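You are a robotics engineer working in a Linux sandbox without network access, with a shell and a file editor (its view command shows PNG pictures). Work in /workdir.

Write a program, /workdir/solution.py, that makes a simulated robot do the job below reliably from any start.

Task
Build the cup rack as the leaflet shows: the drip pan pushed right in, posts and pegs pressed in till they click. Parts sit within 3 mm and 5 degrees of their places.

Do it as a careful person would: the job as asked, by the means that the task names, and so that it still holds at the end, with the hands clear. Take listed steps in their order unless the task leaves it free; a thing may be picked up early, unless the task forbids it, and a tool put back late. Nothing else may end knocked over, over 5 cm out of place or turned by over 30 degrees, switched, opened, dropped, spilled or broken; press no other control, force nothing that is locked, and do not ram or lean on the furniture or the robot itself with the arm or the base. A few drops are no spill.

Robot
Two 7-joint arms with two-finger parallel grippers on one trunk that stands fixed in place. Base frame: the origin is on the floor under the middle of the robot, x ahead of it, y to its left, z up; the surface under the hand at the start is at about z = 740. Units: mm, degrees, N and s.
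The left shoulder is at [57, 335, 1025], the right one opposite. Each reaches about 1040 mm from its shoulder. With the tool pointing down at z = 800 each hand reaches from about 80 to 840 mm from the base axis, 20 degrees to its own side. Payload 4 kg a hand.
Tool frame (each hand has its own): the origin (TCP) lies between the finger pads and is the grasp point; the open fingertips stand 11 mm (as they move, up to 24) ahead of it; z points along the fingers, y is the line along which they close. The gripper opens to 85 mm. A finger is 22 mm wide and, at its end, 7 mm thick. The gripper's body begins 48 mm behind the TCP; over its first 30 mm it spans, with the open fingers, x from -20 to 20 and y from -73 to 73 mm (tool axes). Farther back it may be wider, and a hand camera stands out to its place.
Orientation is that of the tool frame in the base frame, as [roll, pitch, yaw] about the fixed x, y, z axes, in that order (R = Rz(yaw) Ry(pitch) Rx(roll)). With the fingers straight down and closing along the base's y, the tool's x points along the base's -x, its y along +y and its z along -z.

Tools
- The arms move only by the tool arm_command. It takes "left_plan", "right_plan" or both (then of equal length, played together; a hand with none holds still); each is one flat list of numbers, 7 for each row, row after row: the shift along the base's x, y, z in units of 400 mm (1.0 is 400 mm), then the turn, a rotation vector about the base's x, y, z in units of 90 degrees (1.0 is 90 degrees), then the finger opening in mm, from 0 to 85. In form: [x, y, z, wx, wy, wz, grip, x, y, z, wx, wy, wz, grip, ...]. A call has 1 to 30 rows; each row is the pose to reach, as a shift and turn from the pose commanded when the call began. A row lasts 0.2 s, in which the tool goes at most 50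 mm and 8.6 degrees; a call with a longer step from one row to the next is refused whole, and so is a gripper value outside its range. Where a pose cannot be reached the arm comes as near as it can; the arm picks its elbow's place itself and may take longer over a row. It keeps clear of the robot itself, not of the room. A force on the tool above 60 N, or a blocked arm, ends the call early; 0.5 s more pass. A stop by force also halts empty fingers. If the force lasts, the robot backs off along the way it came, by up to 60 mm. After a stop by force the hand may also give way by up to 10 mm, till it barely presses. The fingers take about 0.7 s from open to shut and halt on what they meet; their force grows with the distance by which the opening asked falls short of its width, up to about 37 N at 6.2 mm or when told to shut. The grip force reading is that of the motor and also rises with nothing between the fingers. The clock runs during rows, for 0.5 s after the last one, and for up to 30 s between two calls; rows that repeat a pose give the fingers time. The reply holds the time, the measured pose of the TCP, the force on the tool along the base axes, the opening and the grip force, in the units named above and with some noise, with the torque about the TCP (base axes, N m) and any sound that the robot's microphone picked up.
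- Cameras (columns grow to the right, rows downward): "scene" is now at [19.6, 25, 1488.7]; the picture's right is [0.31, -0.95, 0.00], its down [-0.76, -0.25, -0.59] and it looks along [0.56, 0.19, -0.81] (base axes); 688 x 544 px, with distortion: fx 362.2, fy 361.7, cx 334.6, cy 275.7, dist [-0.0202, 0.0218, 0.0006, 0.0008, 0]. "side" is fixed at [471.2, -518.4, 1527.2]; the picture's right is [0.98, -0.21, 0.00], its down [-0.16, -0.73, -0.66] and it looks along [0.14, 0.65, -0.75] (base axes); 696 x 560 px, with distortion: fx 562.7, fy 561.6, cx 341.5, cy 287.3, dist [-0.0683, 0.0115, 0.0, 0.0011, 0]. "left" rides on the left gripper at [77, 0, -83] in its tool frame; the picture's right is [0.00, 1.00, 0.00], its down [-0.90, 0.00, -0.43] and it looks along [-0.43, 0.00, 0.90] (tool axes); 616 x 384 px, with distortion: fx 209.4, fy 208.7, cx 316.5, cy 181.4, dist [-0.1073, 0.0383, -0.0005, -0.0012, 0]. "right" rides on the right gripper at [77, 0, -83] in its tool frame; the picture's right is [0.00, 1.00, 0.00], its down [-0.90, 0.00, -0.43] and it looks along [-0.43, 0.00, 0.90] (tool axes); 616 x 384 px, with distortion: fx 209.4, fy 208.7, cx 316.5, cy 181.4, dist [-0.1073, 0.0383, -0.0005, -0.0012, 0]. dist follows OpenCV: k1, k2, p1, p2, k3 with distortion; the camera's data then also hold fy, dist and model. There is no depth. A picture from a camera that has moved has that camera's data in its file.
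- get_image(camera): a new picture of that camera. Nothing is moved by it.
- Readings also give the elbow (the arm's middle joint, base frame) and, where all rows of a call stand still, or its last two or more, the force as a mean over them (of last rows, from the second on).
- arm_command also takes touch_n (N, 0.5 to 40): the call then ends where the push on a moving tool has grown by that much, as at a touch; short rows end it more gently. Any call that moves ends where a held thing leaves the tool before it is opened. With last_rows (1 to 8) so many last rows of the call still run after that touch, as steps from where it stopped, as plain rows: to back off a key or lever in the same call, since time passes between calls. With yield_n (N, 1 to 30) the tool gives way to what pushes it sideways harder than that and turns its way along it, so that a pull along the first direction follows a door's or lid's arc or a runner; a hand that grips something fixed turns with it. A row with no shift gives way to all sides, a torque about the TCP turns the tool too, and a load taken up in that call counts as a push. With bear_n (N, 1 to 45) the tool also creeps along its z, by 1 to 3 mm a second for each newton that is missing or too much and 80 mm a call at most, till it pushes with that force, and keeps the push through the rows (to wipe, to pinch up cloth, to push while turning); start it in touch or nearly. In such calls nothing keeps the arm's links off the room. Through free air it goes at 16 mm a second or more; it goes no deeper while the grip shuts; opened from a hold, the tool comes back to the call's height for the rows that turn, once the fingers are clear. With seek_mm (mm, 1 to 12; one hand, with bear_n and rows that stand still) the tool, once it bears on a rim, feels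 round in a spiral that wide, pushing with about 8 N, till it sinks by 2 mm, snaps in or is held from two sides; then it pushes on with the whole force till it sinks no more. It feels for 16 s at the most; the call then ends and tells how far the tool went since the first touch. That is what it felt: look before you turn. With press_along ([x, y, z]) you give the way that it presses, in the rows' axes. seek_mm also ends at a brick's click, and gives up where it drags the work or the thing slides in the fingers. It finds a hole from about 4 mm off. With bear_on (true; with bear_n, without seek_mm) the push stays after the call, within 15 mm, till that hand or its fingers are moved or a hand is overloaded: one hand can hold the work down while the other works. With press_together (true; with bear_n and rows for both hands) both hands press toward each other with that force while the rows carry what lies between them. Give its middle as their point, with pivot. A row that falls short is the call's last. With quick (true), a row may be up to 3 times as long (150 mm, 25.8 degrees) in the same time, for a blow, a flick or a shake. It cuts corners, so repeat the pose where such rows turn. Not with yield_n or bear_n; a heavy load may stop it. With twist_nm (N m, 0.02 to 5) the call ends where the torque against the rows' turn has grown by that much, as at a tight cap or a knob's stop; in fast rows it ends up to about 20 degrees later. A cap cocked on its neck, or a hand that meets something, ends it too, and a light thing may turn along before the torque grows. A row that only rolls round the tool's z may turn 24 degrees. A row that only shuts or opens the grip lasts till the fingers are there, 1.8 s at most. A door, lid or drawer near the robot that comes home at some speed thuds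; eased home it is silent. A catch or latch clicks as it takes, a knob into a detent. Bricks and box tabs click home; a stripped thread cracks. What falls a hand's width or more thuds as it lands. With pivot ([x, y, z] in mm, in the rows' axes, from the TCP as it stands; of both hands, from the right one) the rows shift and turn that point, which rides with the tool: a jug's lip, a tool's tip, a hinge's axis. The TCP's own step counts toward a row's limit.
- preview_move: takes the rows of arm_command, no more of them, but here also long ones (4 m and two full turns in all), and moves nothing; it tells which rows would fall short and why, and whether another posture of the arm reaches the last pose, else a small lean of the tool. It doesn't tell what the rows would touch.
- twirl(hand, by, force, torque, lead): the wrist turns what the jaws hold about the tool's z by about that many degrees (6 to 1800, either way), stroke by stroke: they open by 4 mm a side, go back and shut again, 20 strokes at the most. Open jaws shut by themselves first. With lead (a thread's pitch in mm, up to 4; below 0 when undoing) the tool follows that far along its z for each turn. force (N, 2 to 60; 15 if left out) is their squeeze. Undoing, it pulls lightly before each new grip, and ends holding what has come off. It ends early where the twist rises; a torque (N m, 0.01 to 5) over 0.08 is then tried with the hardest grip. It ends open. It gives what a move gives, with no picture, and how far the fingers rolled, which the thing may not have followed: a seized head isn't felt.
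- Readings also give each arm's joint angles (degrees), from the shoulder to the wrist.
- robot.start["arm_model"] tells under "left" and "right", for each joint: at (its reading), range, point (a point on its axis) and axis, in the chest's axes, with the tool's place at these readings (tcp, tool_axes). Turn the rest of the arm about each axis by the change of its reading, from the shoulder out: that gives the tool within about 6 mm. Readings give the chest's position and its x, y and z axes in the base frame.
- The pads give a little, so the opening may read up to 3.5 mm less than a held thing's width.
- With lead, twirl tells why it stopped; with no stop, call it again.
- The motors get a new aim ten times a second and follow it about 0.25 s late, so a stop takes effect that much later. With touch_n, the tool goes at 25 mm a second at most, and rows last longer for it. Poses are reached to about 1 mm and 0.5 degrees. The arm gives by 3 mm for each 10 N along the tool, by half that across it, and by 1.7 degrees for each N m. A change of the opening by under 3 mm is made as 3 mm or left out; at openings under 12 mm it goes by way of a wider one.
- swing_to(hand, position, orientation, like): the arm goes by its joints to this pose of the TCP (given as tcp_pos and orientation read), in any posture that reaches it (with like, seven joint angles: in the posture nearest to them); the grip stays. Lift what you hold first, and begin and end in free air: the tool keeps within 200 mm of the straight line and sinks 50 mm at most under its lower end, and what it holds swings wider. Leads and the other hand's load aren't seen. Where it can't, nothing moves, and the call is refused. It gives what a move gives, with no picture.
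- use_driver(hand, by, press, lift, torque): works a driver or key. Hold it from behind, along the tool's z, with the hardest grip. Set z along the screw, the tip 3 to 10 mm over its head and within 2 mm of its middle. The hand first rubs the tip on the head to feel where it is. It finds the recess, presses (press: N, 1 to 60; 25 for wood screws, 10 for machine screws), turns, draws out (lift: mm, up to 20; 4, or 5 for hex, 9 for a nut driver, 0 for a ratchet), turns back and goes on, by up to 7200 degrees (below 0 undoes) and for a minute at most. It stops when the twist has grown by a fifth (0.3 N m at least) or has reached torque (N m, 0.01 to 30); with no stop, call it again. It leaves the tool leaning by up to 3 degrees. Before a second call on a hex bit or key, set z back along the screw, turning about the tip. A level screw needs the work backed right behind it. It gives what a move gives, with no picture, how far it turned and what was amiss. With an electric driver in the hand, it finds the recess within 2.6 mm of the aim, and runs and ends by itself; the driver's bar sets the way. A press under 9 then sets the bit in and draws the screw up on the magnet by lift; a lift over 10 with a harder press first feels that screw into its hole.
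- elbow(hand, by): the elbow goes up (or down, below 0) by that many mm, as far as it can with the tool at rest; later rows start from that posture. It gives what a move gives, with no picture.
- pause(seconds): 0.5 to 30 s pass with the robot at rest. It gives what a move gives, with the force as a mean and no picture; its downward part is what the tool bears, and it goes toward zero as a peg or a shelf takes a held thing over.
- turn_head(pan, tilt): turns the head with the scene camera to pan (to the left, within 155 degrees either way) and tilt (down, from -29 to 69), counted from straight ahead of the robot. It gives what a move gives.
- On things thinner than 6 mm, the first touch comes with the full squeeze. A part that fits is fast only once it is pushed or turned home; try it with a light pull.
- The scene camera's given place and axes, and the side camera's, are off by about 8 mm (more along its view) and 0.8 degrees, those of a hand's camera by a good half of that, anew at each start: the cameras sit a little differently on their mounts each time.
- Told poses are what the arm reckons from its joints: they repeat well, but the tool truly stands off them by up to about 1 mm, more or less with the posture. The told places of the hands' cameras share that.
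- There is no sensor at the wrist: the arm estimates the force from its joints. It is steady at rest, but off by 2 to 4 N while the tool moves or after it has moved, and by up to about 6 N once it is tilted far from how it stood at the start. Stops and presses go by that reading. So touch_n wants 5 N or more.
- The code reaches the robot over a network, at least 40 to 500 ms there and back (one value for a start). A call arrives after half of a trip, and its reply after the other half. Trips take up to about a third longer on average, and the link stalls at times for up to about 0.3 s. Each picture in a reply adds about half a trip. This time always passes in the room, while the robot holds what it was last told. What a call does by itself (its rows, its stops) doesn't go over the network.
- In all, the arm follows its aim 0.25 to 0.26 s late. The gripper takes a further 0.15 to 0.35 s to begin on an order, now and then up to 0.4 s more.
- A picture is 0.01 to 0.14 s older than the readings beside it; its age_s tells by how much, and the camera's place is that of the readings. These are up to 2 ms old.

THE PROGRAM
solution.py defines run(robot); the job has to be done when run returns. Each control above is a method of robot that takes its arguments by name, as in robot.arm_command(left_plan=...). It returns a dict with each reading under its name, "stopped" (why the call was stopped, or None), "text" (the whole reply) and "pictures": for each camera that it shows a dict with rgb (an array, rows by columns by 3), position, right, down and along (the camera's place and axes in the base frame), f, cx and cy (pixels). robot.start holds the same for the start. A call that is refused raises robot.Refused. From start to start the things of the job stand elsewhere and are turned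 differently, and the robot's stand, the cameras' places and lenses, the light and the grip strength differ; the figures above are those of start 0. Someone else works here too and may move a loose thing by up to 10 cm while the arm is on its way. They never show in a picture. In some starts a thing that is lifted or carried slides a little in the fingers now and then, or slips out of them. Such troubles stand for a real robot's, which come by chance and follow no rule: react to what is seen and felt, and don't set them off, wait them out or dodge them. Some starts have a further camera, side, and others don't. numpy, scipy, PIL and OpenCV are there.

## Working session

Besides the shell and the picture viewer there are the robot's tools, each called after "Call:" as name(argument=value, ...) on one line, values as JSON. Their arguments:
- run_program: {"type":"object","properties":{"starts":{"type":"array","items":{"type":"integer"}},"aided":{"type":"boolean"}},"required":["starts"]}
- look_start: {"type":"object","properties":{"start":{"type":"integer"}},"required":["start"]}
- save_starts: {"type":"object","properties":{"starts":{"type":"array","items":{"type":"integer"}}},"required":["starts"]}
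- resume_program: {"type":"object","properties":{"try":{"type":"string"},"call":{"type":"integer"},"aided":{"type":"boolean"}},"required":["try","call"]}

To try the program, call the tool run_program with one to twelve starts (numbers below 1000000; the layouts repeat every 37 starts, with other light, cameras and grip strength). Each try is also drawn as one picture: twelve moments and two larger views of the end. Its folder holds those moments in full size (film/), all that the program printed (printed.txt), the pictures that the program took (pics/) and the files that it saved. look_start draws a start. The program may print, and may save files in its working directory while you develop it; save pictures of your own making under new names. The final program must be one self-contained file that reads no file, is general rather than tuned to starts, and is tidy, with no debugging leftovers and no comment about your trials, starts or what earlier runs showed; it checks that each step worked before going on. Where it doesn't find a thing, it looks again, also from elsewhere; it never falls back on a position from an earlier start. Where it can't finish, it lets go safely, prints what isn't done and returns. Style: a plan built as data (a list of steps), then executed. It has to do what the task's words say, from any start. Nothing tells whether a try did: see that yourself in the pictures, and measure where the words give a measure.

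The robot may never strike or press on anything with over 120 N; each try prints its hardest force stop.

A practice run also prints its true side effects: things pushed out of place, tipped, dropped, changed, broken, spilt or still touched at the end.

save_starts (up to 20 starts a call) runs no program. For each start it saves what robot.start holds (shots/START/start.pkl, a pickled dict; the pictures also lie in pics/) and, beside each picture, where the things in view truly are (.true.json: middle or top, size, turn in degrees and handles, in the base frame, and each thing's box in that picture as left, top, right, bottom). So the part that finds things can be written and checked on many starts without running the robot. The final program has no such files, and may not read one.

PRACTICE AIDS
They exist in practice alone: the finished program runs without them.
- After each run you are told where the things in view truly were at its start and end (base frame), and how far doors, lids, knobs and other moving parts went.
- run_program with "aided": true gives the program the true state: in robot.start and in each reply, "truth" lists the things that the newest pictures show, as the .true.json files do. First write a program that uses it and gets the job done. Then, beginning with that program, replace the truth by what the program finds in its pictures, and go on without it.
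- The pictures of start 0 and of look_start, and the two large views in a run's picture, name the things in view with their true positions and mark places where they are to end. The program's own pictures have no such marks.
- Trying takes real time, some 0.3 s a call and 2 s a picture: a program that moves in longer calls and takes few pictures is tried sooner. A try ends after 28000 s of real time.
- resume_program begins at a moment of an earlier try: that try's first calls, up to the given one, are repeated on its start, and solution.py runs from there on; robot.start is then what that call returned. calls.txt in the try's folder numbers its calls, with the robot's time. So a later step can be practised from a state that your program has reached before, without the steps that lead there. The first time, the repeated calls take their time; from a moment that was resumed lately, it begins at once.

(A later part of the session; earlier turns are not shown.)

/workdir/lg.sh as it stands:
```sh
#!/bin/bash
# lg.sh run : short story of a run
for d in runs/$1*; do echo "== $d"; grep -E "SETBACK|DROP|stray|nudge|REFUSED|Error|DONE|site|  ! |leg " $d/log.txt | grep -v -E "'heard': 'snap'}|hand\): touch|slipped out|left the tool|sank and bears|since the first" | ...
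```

Call:
run_program(starts=[18,4,1,3,7,10], aided=true)

```text
start 18: the program ran to its end; ended at 1498 s after 647 calls; force stops 0; side effects: none; picture: runs/019_start18/film.png
truly, at the start (base frame, mm): cup rack base middle [576.0, 133.0, 768.0], turned -3.0 degrees; drip pan middle [700.0, -228.0, 755.0], turned -91.0 degrees; saucer comb middle [815.0, 460.0, 763.0], turned 82.0 degrees; chopstick holder middle [931.0, -209.0, 780.0], turned 27.0 degrees; divider middle [543.0, -95.0, 789.0], turned -91.0 degrees; upper tier middle [561.0, 421.0, 752.0], turned 36.0 degrees; carrying bar middle [746.0, 229.0, 757.0], turned -179.0 degrees; carrying bar middle [486.0, 0.0, 757.0], turned -63.0 degrees; rack post middle [586.0, -183.0, 816.0], turned 91.0 degrees; rack post middle [586.0, -243.0, 816.0], turned 91.0 degrees; rack post middle [587.0, -303.0, 816.0], turned 91.0 degrees; rack post middle [587.0, -363.0, 816.0], turned 91.0 degrees; cup peg middle [458.0, -123.0, 748.0], turned -103.0 degrees; cup peg middle [450.0, -211.0, 748.0], turned 152.0 degrees; cup peg middle [455.0, -326.0, 748.0], turned 170.0 degrees; slotted block middle [543.0, -95.0, 752.0], turned -91.0 degrees
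truly, at the end (base frame, mm): cup rack base middle [403.0, 158.0, 768.0], turned -140.0 degrees; drip pan middle [393.0, 170.0, 759.0], turned -140.0 degrees; saucer comb middle [404.0, 157.0, 791.0], turned -140.0 degrees; chopstick holder middle [312.0, 81.0, 785.0], turned -140.0 degrees; divider middle [309.0, 78.0, 794.0], turned 40.0 degrees; upper tier middle [404.0, 158.0, 893.0], turned -140.0 degrees; carrying bar middle [486.0, 228.0, 922.0], turned 40.0 degrees; carrying bar middle [322.0, 88.0, 922.0], turned 40.0 degrees; rack post middle [448.0, 272.0, 848.0], turned 25.0 degrees; rack post middle [284.0, 132.0, 848.0], turned 44.0 degrees; rack post middle [523.0, 183.0, 848.0], turned 131.0 degrees; rack post middle [359.0, 44.0, 848.0], turned 40.0 degrees; cup peg middle [450.0, 197.0, 919.0], turned -153.0 degrees; cup peg middle [359.0, 119.0, 919.0], turned -152.0 degrees; cup peg middle [404.0, 158.0, 919.0], turned -151.0 degrees; sealing ring middle [544.0, -595.0, 754.0], turned 90.0 degrees

start 4: the program ran to its end; ended at 835 s after 447 calls; force stops 0; side effects: none; picture: runs/019_start4/film.png
truly, at the start (base frame, mm): cup rack base middle [699.0, 129.0, 768.0], turned -92.0 degrees; drip pan middle [782.0, -171.0, 755.0], turned -89.0 degrees; saucer comb middle [867.0, 525.0, 763.0], turned -119.0 degrees; chopstick holder middle [841.0, -312.0, 780.0], turned -83.0 degrees; divider middle [575.0, 40.0, 789.0], turned -93.0 degrees; upper tier middle [643.0, 445.0, 752.0], turned 91.0 degrees; carrying bar middle [485.0, 311.0, 757.0], turned -34.0 degrees; carrying bar middle [521.0, 143.0, 757.0], turned -114.0 degrees; rack post middle [641.0, -100.0, 816.0], turned 90.0 degrees; rack post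 middle [641.0, -160.0, 816.0], turned 90.0 degrees; rack post middle [641.0, -220.0, 816.0], turned 90.0 degrees; rack post middle [641.0, -280.0, 816.0], turned 90.0 degrees; cup peg middle [505.0, -153.0, 748.0], turned 118.0 degrees; cup peg middle [555.0, -266.0, 748.0], turned -157.0 degrees; cup peg middle [539.0, -331.0, 748.0], turned -67.0 degrees; post block middle [619.0, -190.0, 752.0], turned -90.0 degrees
truly, at the end (base frame, mm): cup rack base middle [507.0, -115.0, 768.0], turned -129.0 degrees; drip pan middle [495.0, -105.0, 759.0], turned -129.0 degrees; saucer comb middle [507.0, -116.0, 791.0], turned -129.0 degrees; chopstick holder middle [432.0, -209.0, 785.0], turned -129.0 degrees; divider middle [709.0, 39.0, 741.0], turned -180.0 degrees; upper tier middle [643.0, 445.0, 752.0], turned 91.0 degrees; carrying bar middle [485.0, 311.0, 757.0], turned -34.0 degrees; carrying bar middle [521.0, 143.0, 757.0], turned -114.0 degrees; rack post middle [661.0, -116.0, 816.0], turned 86.0 degrees; rack post middle [657.0, -175.0, 816.0], turned 86.0 degrees; rack post middle [652.0, -235.0, 816.0], turned 85.0 degrees; rack post middle [647.0, -294.0, 816.0], turned 85.0 degrees; cup peg middle [561.0, 220.0, 748.0], turned 136.0 degrees; cup peg middle [555.0, -266.0, 748.0], turned -157.0 degrees; cup peg middle [539.0, -331.0, 748.0], turned -67.0 degrees; sealing ring middle [594.0, -545.0, 754.0], turned 90.0 degrees
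Not done: divider
Not done: post
Not done: post
Not done: post
Not done: post
Not done: upper tier
Not done: peg
Not done: peg
Not done: peg
Not done: carrying bar
Not done: carrying bar

start 1: the program ran to its end; ended at 632 s after 368 calls; force stops 0; side effects: none; picture: runs/019_start1/film.png
truly, at the start (base frame, mm): cup rack base middle [600.0, 213.0, 768.0], turned -85.0 degrees; drip pan middle [724.0, -115.0, 755.0], turned -90.0 degrees; saucer comb middle [780.0, 559.0, 763.0], turned 161.0 degrees; chopstick holder middle [878.0, -246.0, 780.0], turned -50.0 degrees; divider middle [411.0, 115.0, 789.0], turned -100.0 degrees; upper tier middle [400.0, 452.0, 752.0], turned 168.0 degrees; carrying bar middle [722.0, 327.0, 757.0], turned 180.0 degrees; carrying bar middle [731.0, 58.0, 757.0], turned 176.0 degrees; rack post middle [607.0, -55.0, 816.0], turned 88.0 degrees; rack post middle [605.0, -115.0, 816.0], turned 88.0 degrees; rack post middle [604.0, -175.0, 816.0], turned 88.0 degrees; rack post middle [602.0, -235.0, 816.0], turned 88.0 degrees; cup peg middle [473.0, -27.0, 748.0], turned 175.0 degrees; cup peg middle [504.0, -144.0, 748.0], turned 154.0 degrees; cup peg middle [455.0, -233.0, 748.0], turned -95.0 degrees; post block middle [582.0, -145.0, 752.0], turned -92.0 degrees
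truly, at the end (base frame, mm): cup rack base middle [442.0, -80.0, 768.0], turned -110.0 degrees; drip pan middle [428.0, -75.0, 759.0], turned -110.0 degrees; saucer comb middle [442.0, -80.0, 791.0], turned 70.0 degrees; chopstick holder middle [401.0, -193.0, 785.0], turned -110.0 degrees; divider middle [314.0, 35.0, 741.0], turned 77.0 degrees; upper tier middle [400.0, 452.0, 752.0], turned 168.0 degrees; carrying bar middle [722.0, 327.0, 757.0], turned 180.0 degrees; carrying bar middle [731.0, 58.0, 757.0], turned 176.0 degrees; rack post middle [607.0, -55.0, 816.0], turned 88.0 degrees; rack post middle [605.0, -115.0, 816.0], turned 88.0 degrees; rack post middle [604.0, -175.0, 816.0], turned 88.0 degrees; rack post middle [602.0, -235.0, 816.0], turned 88.0 degrees; cup peg middle [351.0, 221.0, 748.0], turned -104.0 degrees; cup peg middle [291.0, 131.0, 748.0], turned -105.0 degrees; cup peg middle [620.0, 431.0, 748.0], turned -75.0 degrees; sealing ring middle [544.0, -495.0, 754.0], turned 90.0 degrees
Not done: divider
Not done: post
Not done: post
Not done: post
Not done: post
Not done: upper tier
Not done: peg
Not done: peg
Not done: peg
Not done: carrying bar
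Not done: carrying bar

start 3: the program ran to its end; ended at 745 s after 328 calls; force stops 0; side effects: none; picture: runs/019_start3/film.png
truly, at the start (base frame, mm): cup rack base middle [617.0, 81.0, 768.0], turned -90.0 degrees; drip pan middle [724.0, -215.0, 755.0], turned -90.0 degrees; saucer comb middle [804.0, 427.0, 763.0], turned -119.0 degrees; chopstick holder middle [712.0, -361.0, 780.0], turned -68.0 degrees; divider middle [481.0, -43.0, 789.0], turned -51.0 degrees; upper tier middle [536.0, 460.0, 752.0], turned 73.0 degrees; carrying bar middle [410.0, 121.0, 757.0], turned -130.0 degrees; carrying bar middle [749.0, 45.0, 757.0], turned -11.0 degrees; rack post middle [597.0, -159.0, 816.0], turned 95.0 degrees; rack post middle [602.0, -218.0, 816.0], turned 95.0 degrees; rack post middle [607.0, -278.0, 816.0], turned 95.0 degrees; rack post middle [613.0, -338.0, 816.0], turned 95.0 degrees; cup peg middle [519.0, -223.0, 748.0], turned -170.0 degrees; cup peg middle [559.0, -252.0, 782.0], turned 95.0 degrees; cup peg middle [473.0, -289.0, 748.0], turned 102.0 degrees; slotted block middle [481.0, -43.0, 752.0], turned -51.0 degrees
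truly, at the end (base frame, mm): cup rack base middle [226.0, 179.0, 767.0], turned 90.0 degrees; drip pan middle [450.0, 219.0, 755.0], turned 90.0 degrees; saucer comb middle [804.0, 427.0, 763.0], turned -119.0 degrees; chopstick holder middle [712.0, -361.0, 780.0], turned -68.0 degrees; divider middle [481.0, -43.0, 789.0], turned -50.0 degrees; upper tier middle [536.0, 460.0, 752.0], turned 73.0 degrees; carrying bar middle [370.0, 83.0, 753.0], turned -134.0 degrees; carrying bar middle [749.0, 45.0, 757.0], turned -11.0 degrees; rack post middle [597.0, -159.0, 816.0], turned 95.0 degrees; rack post middle [602.0, -218.0, 816.0], turned 95.0 degrees; rack post middle [607.0, -278.0, 816.0], turned 95.0 degrees; rack post middle [613.0, -338.0, 816.0], turned 95.0 degrees; cup peg middle [519.0, -223.0, 748.0], turned -170.0 degrees; cup peg middle [559.0, -252.0, 782.0], turned 95.0 degrees; cup peg middle [473.0, -289.0, 748.0], turned 102.0 degrees; sealing ring middle [544.0, -595.0, 754.0], turned 90.0 degrees
Not done: drip pan
Not done: saucer comb
Not done: chopstick holder
Not done: divider
Not done: post
Not done: post
Not done: post
Not done: post
Not done: upper tier
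Not done: peg
Not done: peg
Not done: peg
Not done: carrying bar
Not done: carrying bar

start 7: the program ran to its end; ended at 835 s after 352 calls; force stops 0; side effects: none; picture: runs/019_start7/film.png
truly, at the start (base frame, mm): cup rack base middle [619.0, 195.0, 768.0], turned -90.0 degrees; drip pan middle [740.0, -109.0, 755.0], turned -99.0 degrees; saucer comb middle [658.0, 446.0, 763.0], turned -87.0 degrees; chopstick holder middle [764.0, -262.0, 780.0], turned -102.0 degrees; divider middle [426.0, 74.0, 789.0], turned -95.0 degrees; upper tier middle [488.0, 470.0, 752.0], turned 90.0 degrees; carrying bar middle [758.0, 295.0, 757.0], turned -174.0 degrees; carrying bar middle [753.0, 75.0, 757.0], turned 16.0 degrees; rack post middle [616.0, -54.0, 816.0], turned 86.0 degrees; rack post middle [612.0, -114.0, 816.0], turned 86.0 degrees; rack post middle [608.0, -174.0, 816.0], turned 86.0 degrees; rack post middle [605.0, -234.0, 816.0], turned 86.0 degrees; cup peg middle [366.0, 32.0, 748.0], turned -129.0 degrees; cup peg middle [445.0, -174.0, 748.0], turned -138.0 degrees; cup peg middle [478.0, -244.0, 748.0], turned -82.0 degrees; post block middle [588.0, -143.0, 752.0], turned -94.0 degrees
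truly, at the end (base frame, mm): cup rack base middle [360.0, -40.0, 768.0], turned -10.0 degrees; drip pan middle [284.0, -72.0, 810.0], turned -11.0 degrees; saucer comb middle [658.0, 446.0, 763.0], turned -87.0 degrees; chopstick holder middle [764.0, -262.0, 780.0], turned -102.0 degrees; divider middle [426.0, 74.0, 789.0], turned -95.0 degrees; upper tier middle [488.0, 470.0, 752.0], turned 90.0 degrees; carrying bar middle [758.0, 295.0, 757.0], turned -174.0 degrees; carrying bar middle [753.0, 75.0, 757.0], turned 16.0 degrees; rack post middle [616.0, -54.0, 816.0], turned 86.0 degrees; rack post middle [612.0, -114.0, 816.0], turned 86.0 degrees; rack post middle [608.0, -174.0, 816.0], turned 86.0 degrees; rack post middle [605.0, -234.0, 816.0], turned 86.0 degrees; cup peg middle [560.0, 100.0, 748.0], turned -105.0 degrees; cup peg middle [638.0, 128.0, 748.0], turned 152.0 degrees; cup peg middle [478.0, -244.0, 748.0], turned -82.0 degrees; sealing ring middle [544.0, -495.0, 754.0], turned 90.0 degrees
Not done: drip pan
Not done: saucer comb
Not done: chopstick holder
Not done: divider
Not done: post
Not done: post
Not done: post
Not done: post
Not done: upper tier
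Not done: peg
Not done: peg
Not done: peg
Not done: carrying bar
Not done: carrying bar

start 10: the program ran to its end; ended at 1124 s after 468 calls; force stops 0; side effects: none; picture: runs/019_start10/film.png
truly, at the start (base frame, mm): cup rack base middle [522.0, 247.0, 768.0], turned -140.0 degrees; drip pan middle [712.0, -56.0, 755.0], turned -90.0 degrees; saucer comb middle [825.0, 574.0, 763.0], turned 32.0 degrees; chopstick holder middle [738.0, -199.0, 780.0], turned -96.0 degrees; divider middle [498.0, 70.0, 789.0], turned -91.0 degrees; upper tier middle [502.0, 599.0, 752.0], turned -47.0 degrees; carrying bar middle [771.0, 344.0, 757.0], turned 175.0 degrees; carrying bar middle [707.0, 179.0, 757.0], turned -170.0 degrees; rack post middle [586.0, -31.0, 816.0], turned 95.0 degrees; rack post middle [591.0, -91.0, 816.0], turned 95.0 degrees; rack post middle [596.0, -150.0, 816.0], turned 95.0 degrees; rack post middle [602.0, -210.0, 816.0], turned 95.0 degrees; cup peg middle [439.0, -5.0, 748.0], turned 61.0 degrees; cup peg middle [470.0, -51.0, 748.0], turned 70.0 degrees; cup peg middle [475.0, -189.0, 748.0], turned -46.0 degrees; post block middle [572.0, -122.0, 752.0], turned -85.0 degrees
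truly, at the end (base frame, mm): cup rack base middle [402.0, 241.0, 768.0], turned -30.0 degrees; drip pan middle [395.0, 227.0, 759.0], turned -30.0 degrees; saucer comb middle [403.0, 242.0, 791.0], turned -30.0 degrees; chopstick holder middle [506.0, 182.0, 785.0], turned -30.0 degrees; divider middle [510.0, 180.0, 794.0], turned 150.0 degrees; upper tier middle [502.0, 599.0, 752.0], turned -47.0 degrees; carrying bar middle [771.0, 344.0, 757.0], turned 175.0 degrees; carrying bar middle [707.0, 179.0, 757.0], turned -170.0 degrees; rack post middle [525.0, 236.0, 848.0], turned 150.0 degrees; rack post middle [466.0, 136.0, 848.0], turned -132.0 degrees; rack post middle [339.0, 346.0, 848.0], turned 30.0 degrees; rack post middle [404.0, 155.0, 762.0], turned -117.0 degrees; cup peg middle [439.0, -5.0, 748.0], turned 61.0 degrees; cup peg middle [470.0, -51.0, 748.0], turned 70.0 degrees; cup peg middle [475.0, -189.0, 748.0], turned -46.0 degrees; sealing ring middle [544.0, -445.0, 754.0], turned 90.0 degrees
Not done: post
Not done: upper tier
Not done: peg
Not done: peg
Not done: peg
Not done: carrying bar
Not done: carrying bar
```

```bash
cd /workdir; ./lg.sh 019
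```

```text
== runs/019_start1

  #21 site 79 [440 -80] -110 | base ..drip .sauc .
  #137 ! reach (row 4: joint 4 at its end (1 is at the shoulder); short by 3 mm and 5 degrees)'} | 
  #138 ! reach (row 1: joint 4 at its end (1 is at the shoulder); short by 3 mm and 6 degrees)'} | 
  #139 REFUSED swing_to it found no way there; nothing moved | 
  #140 ! reach (row 1: joint 4 at its end (1 is at the shoulder); short by 3 mm and 5 degrees)'} | 
  #140 X right hand does not get to its place | .chop .
  #193 ! None {'heard': 'thud'} | 
  #194 DROP divider [323 -193 847] [411 115 744] | .
  #229 X fingers do not get hold of the divider | .^.^.
  #333 DROP divider [265 32 753] [320 -148 741] | .
  #367 X fingers do not get hold of the divider | 
== runs/019_start10

  #21 site 32 [400 240] -30 | base .drip .sauc .chop .divi .post .
  #137 DROP post [334 344 827] [591 -90 744] | .post .
  #202 DROP post [471 130 826] [602 -209 744] | 
  #242 stray post None None None None | ..post 
  #277 X no post is to be seen | 
  #315 stray post 0 0 [518 191 813] [0 0 -1] | 
  #315 X no post is to be seen | 
  #356 stray post 0 0 [518 189 815] [0 -0 1] | 
  #356 X no post is to be seen | 
  #391 stray post 0 0 [428 148 802] [0 -0 0] | 
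  #391 X no post is to be seen | 
  #428 stray post 0 0 [428 137 807] [0 -0 0] | .
  #428 X no way post | 
  #466 stray post 0 0 [426 137 749] [0 -0 0] | 
  #466 X no post is to be seen | 
== runs/019_start18

  #36 site 25 [400 160] -140 | base ..drip .sauc ..chop .
  #145 DROP divider [380 -55 752] [543 -94 744] | 
  #183 stray divider 0 1 [401 -11 759] [1 -0 0] | ..divi .
  #230 DROP post [599 -66 776] [584 -182 744] | 
  #272 stray post 0 0 [617 -59 806] [0 0 0] | .post .post .
  #317 ! None {'heard': 'thud'} | 
  #318 DROP post [239 120 847] [585 -241 744] | 
  #356 stray peg 0 0 [367 61 927] [-0 -0 0] | 
  #356 stray post 0 0 [240 119 812] [0 0 1] | .post .
  #387 DROP post [706 -63 766] [603 -67 749] | 
  #423 stray post 0 1 [659 -9 749] [1 -0 -0] | ..post .
  #460 ! None {'heard': 'thud'} | 
  #461 DROP upper tier [536 389 825] [561 420 740] | .uppe ..peg ..peg ..peg .carr .carr 
== runs/019_start3

  #21 site 32 [420 80] -130 | 
  #34 DROP carrying bar [512 -2 840] [409 120 740] | 
  #75 stray carrying bar 0 0 [515 9 779] [-0 -0 -0] | 
  #75 stray peg 0 -0 [599 -120 752] [-0 -0 0] | 
  #75 stray peg 0 -0 [535 -127 759] [-0 -0 0] | 
  #75 stray peg 0 -1 [518 -223 785] [0 0 0] | 
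  #75 site 32 [320 180] 90 | base ..
  #122 X base is not where it was | 
  #160 stray carrying bar 0 0 [381 93 761] [-1 -0 -0] | 
  #160 stray carrying bar 0 0 [384 96 755] [-1 -0 -0] | 
  #160 stray peg None None None None | ^^.
  #164 X drip pan is not where it was | 
  #204 stray carrying bar None None None None | 
  #204 stray peg 0 -0 [456 -91 769] [0 0 -0] | 
  #204 stray peg 0 -0 [455 -94 759] [0 -0 0] | .
  #209 X drip pan is not where it was | 
  #243 stray carrying bar 0 1 [749 45 758] [-0 0 1] | 
  #243 stray carrying bar None None None None | .
  #245 X drip pan is not where it was | 
  #278 stray carrying bar None None None None | .
  #280 X drip pan is not where it was | 
  #314 stray carrying bar None None None None | .
  #324 ! None {'heard': 'thud'} | 
  #325 DROP drip pan [447 216 887] [338 184 744] | 
== runs/019_start4

  #21 site 33 [460 -80] -130 | 
  #31 X peg is not in the fingers as it should be | 
  #58 site 33 [460 -80] -130 | base .
  #100 DROP drip pan [782 -171 822] [782 -170 740] | ..
  #164 X base is not where it was | .drip .sauc .chop .
  #244 DROP divider [574 40 780] [574 40 744] | 
  #284 stray divider 0 0 [573 40 790] [-0 0 -1] | .
  #295 DROP divider [485 44 751] [575 40 745] | .
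  #331 X fingers do not get hold of the divider | .
  #365 ! None {'heard': 'thud'} | 
  #366 DROP divider [625 27 784] [444 124 741] | .
  #401 X fingers do not get hold of the divider | ..^
== runs/019_start7

  #23 site 72 [400 260] -40 | 
  #48 DROP base [618 195 762] [617 195 740] | 
  #72 site 51 [400 260] -40 | base ..
  #116 DROP drip pan [311 275 818] [589 101 740] | 
  #155 stray base 0 1 [399 260 768] [0 -0 1] | 
  #155 stray drip pan 0 1 [316 268 794] [0 -0 -1] | 
  #155 site 81 [360 -40] -10 | 
  #178 DROP peg [661 150 777] [429 -145 749] | 
  #203 site 37 [360 -40] -10 | base .
  #218 X no way drip pan | 
  #251 stray base 0 0 [402 90 901] [0 0 -0] | 
  #251 stray drip pan 0 0 [179 315 808] [0 1 -0] | 
  #251 site 23 [360 -39] -9 | base 
  #251 X no drip pan is to be seen | 
  #290 stray base 0 0 [337 82 867] [0 -0 -0] | 
  #290 stray drip pan 0 0 [202 314 804] [0 0 0] | 
  #290 site 27 [360 -39] -9 | base .
  #290 X no way drip pan | 
  #323 stray base 0 0 [762 -582 871] [0 0 0] | 
  #323 stray drip pan 0 0 [867 -572 810] [0 -0 -0] | 
  #323 site 23 [360 -39] -9 | base 
  #323 X no drip pan is to be seen | 
  #351 stray base 0 0 [777 -583 844] [-0 0 -0] | 
  #351 stray drip pan 0 0 [860 -591 815] [-0 0 -0] | 
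  #351 site 23 [360 -39] -9 | base 
  #351 X no drip pan is to be seen | 
```

```bash
cd /workdir && ls && wc -l src/*.py && cat mk.sh lg.sh sh.sh && cat x_dev.py x_drop.py
```

```text
ba.py
ba2.py
benches
cal007.pkl
cams0.pkl
dev.py
dims.py
ed.py
geo.py
kin0.py
lg.sh
lib0.py
mk.sh
off.py
par.pkl
pics
pm.py
prog.py
rf.py
runs
sh.sh
shots
show.py
solution.py
src
src_013
src_old
start0
sv.py
t1.py
t10.py
t11.py
t12.py
t13.py
t14.py
t15.py
t16.py
t17.py
t18.py
t19.py
t2.py
t20.py
t21.py
t22.py
t23.py
t24.py
t25.py
t26.py
t3.py
t4.py
t5.py
t6.py
t7.py
t8.py
t9.py
tab.py
v
x_dev.py
x_drop.py
x_survey.py
   209 src/a_geom.py
    41 src/b_hand.py
   169 src/c_vision.py
   181 src/d_arm.py
   207 src/e_parts.py
   174 src/f_search.py
   142 src/f_strays.py
   248 src/g_bench.py
   286 src/h_routes.py
   436 src/i_work.py
    52 src/j_plan.py
  2145 total
#!/bin/bash
# mk.sh last_file : build solution.py from src/*.py (and an experiment file)
cat src/*.py $@ > solution.py
python3 -c "import ast;ast.parse(open('solution.py').read())"
wc -l solution.py
#!/bin/bash
# lg.sh run : short story of a run
for d in runs/$1*; do echo "== $d"; grep -E "SETBACK|DROP|stray|nudge|REFUSED|Error|DONE|site|  ! |leg " $d/log.txt | grep -v -E "'heard': 'snap'}|hand\): touch|slipped out|left the tool|sank and bears|since the first" | sed -E 's/the commanded pose is now the measured one//; s/stopped in row [0-9]+ //; s/ +/ /g; s/ [0-9]+s / /; s/\.[0-9]+//g; s/SETBACK (the )?/X /; s/there is no way to bring the (.*) to its place/no way \1/; s/None \{.(left|right) hand out of reach, approached as far as the arm can.: .row [0-9]+ /reach /' | awk '/DONE/{printf "%s ", substr($3,1,4); next} / leg /{printf "%s", "."; next} {m=$0; sub(/^#[0-9]+ /,"",m); if (m==last) {printf "^"; next}; last=m; printf "\n  %s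 | ", substr($0,1,'${2:-110}')}'; echo; done
#!/bin/bash
# sh.sh run_folder from to [width] [more filter]
awk -v a=$2 -v b=$3 '{n=substr($1,2)+0} n>=a&&n<=b' runs/$1/log.txt | grep -v -E "path|elbow|out of reach.: .row 1'|${5:-check|found}" | cut -c1-${4:-175}; echo

import time as _time
_T0 = _time.time()
_ROBOT = [None]
def _fmt(v):
    if isinstance(v, (float, np.floating)): return f"{v:.2f}"
    if isinstance(v, np.ndarray): return "[" + " ".join(f"{x:.1f}" for x in v.ravel()) + "]"
    if isinstance(v, tuple): return "(" + " ".join(_fmt(x) for x in v) + ")"
    return str(v)
class _Spy:
    def __init__(s, r): s._r = r; s.n = 0; s.t = 0; s.Refused = r.Refused; s.start = r.start
    def __getattr__(s, k):
        f = getattr(s._r, k)
        def g(**kw):
            try: rep = f(**kw)
            except s.Refused as e:
                s.n += 1; note("REFUSED", k, str(e)[:300]); raise
            s.n += 1; s.t = rep.get("time", s.t)
            if "truth" in rep and k == "get_image":
                s.truth = rep["truth"]
                with open("truth.pkl", "ab") as fh: _pickle.dump((s.n, s.truth), fh)
            odd = {q: v for q, v in rep.items() if q not in s._r.start and q not in ("pictures", "text", "stopped", "taken", "truth") and not any(w in q for w in ("mean force", "joints allow", "stopped in", "stops so far"))}
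            if k == "elbow": odd = None
            if rep.get("stopped") or odd: note("  !", str(rep.get("stopped")).replace("the force on the tool changed by as much as was asked; the commanded pose now lies on the row's line, as far along as the tool got", "touch")[:300], str(odd)[:500] if odd else "")
            return rep
        return g
def note(*a):
    r = _ROBOT[0]
    with open("log.txt", "a") as f: print(f"#{r.n} {r.t:.0f}s", *[_fmt(v) for v in a], file=f)
_run = run
def run(robot):
    _ROBOT[0] = robot = _Spy(robot)
    try: _run(robot)
    except Exception:
        import traceback; note(traceback.format_exc()); print(traceback.format_exc()[-600:])
    note("end", _time.time() - _T0)


import pickle as _pickle
_PICS = [0]
_look = Arm.look
def _look2(self):
    v = _look(self); v.number = _PICS[0]; _PICS[0] += 1
    return v
Arm.look = _look2
_NAMES = {id(k.model): n for n, k in list(globals().items()) if isinstance(k, Kind)}
_fit = Fit.__init__
_FITS = [0]
def _fit2(self, members, views, frame, spread, reaches=(5, 3, 2, 2), others=(), **kw):
    _fit(self, members, views, frame, spread, reaches, others, **kw)
    if len(views) <= 2 and views and views[-1].number == _PICS[0] - 1 and _PICS[0] > 14:
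        nm = lambda L: [(_NAMES.get(id(m)), T) for m, T in L]
        with open("fits.pkl", "ab") as f:
            _pickle.dump(dict(call=_ROBOT[0].n, members=nm(members), others=nm(others), frame=frame, spread=spread, reaches=reaches, motion=self.motion, score=self.score,
                              views=[(v.number, v.camera, v.tool, v.opening, nm(getattr(v, "load", []))) for v in views]), f)
Fit.__init__ = _fit2

_TRUE = {"cup rack base": BASE, "drip pan": PAN, "saucer comb": COMB, "chopstick holder": HOLDER, "divider": DIVIDER, "rack post": POST,
         "upper tier": TIER, "cup peg": PEG, "carrying bar": BAR}
def _truths(kind):
    tr = getattr(_ROBOT[0], "truth", None) or []
    tr = tr["things"] if isinstance(tr, dict) else tr
    return [t for t in tr if _TRUE.get(t["name"]) is kind and "centre" in t]
def _miss(thing):
    ts = _truths(thing.kind)
    if not ts: return ""
    m = thing.kind.model.middle * ([1, 0, 1] if thing.kind in (BASE, PAN) else 1)
    c = apply(thing.pose, m); t = min(ts, key=lambda t: norm(c - t["centre"]))
    return f"true-est {_fmt(np.array(t['centre']) - c)} tilt {t['tilt']}/{np.degrees(np.arccos(np.clip(thing.pose[2,2],-1,1))):.1f}" + ("" if len(thing.kind.twins) > 2 else f" yaw {wrap(2*(t['yaw']-yaw_of(thing.pose)))/2:.1f}")
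_cl = Worker.check_load
def _cl2(self, arm, view, **kw):
    try: return _cl(self, arm, view, **kw)
    finally:
        m = _miss(arm.load)
        if m: note("     ", m)
Worker.check_load = _cl2
_do = Worker.do
def _do2(self, step):
    _do(self, step)
    me = [t for t in self.bench.things if t.step is step][0]
    if _truths(me.kind): note("   DONE", me.kind.name, _miss(me), "| host", me.host and _miss(me.host))
    else: note("   DONE", me.kind.name)
Worker.do = _do2

_upd = Bench.update
def _upd2(self, views, *a):
    _upd(self, views, *a)
    with open(f"bench{_ROBOT[0].n}.pkl", "wb") as f:
        _pickle.dump(([(t.kind.name, t.pose, self.things.index(t.host) if t.host in self.things else None) for t in self.things], self.top, self.clutter,
                      [(v.number, v.arm.name, v.camera, v.tool, v.opening, v.arm.wood) for v in views]), f)
Bench.update = _upd2

# development only: lets go of loads on purpose
_follow = follow
_DROP = dict(rng=None, n=0, last=None)
def follow(paths, **options):
    arm, poses = next(iter(paths.items()))
    if _DROP["rng"] is None: _DROP["rng"] = np.random.default_rng(int(abs(arm.robot.start["left_tcp_pos"][0] * 10 + arm.robot.start["right_tcp_pos"][1] * 1000)) + SEED)
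    rng = _DROP["rng"]
    if len(paths) == 1 and arm.load and not options and len(poses) > 1 and arm.grip == 0 and not arm.load.host and _DROP["n"] < MOST:
        if rng.random() < RATE.get(arm.load.kind, 0.1) * len(poses) / 28 / (1 + 3 * (_DROP["last"] is arm.load.kind)):
            k = rng.integers(1, len(poses) + 1)
            _follow({arm: poses[:k]})
            arm.grip = min(85, arm.opening + 14); _follow({arm: [arm.tool] * 2}); arm.grip = 0; _follow({arm: [arm.tool]})
            arm.slipped = True; arm.reply["stopped"] = "injected"; _DROP["n"] += 1; _DROP["last"] = arm.load.kind
            return False
    return _follow(paths, **options)
SEED, MOST, TRIES = 0, 9, 6
RATE = {BASE: .1, PAN: .1, COMB: .3, HOLDER: .5, DIVIDER: .8, POST: .35, TIER: .6, PEG: .3, BAR: .9}
```

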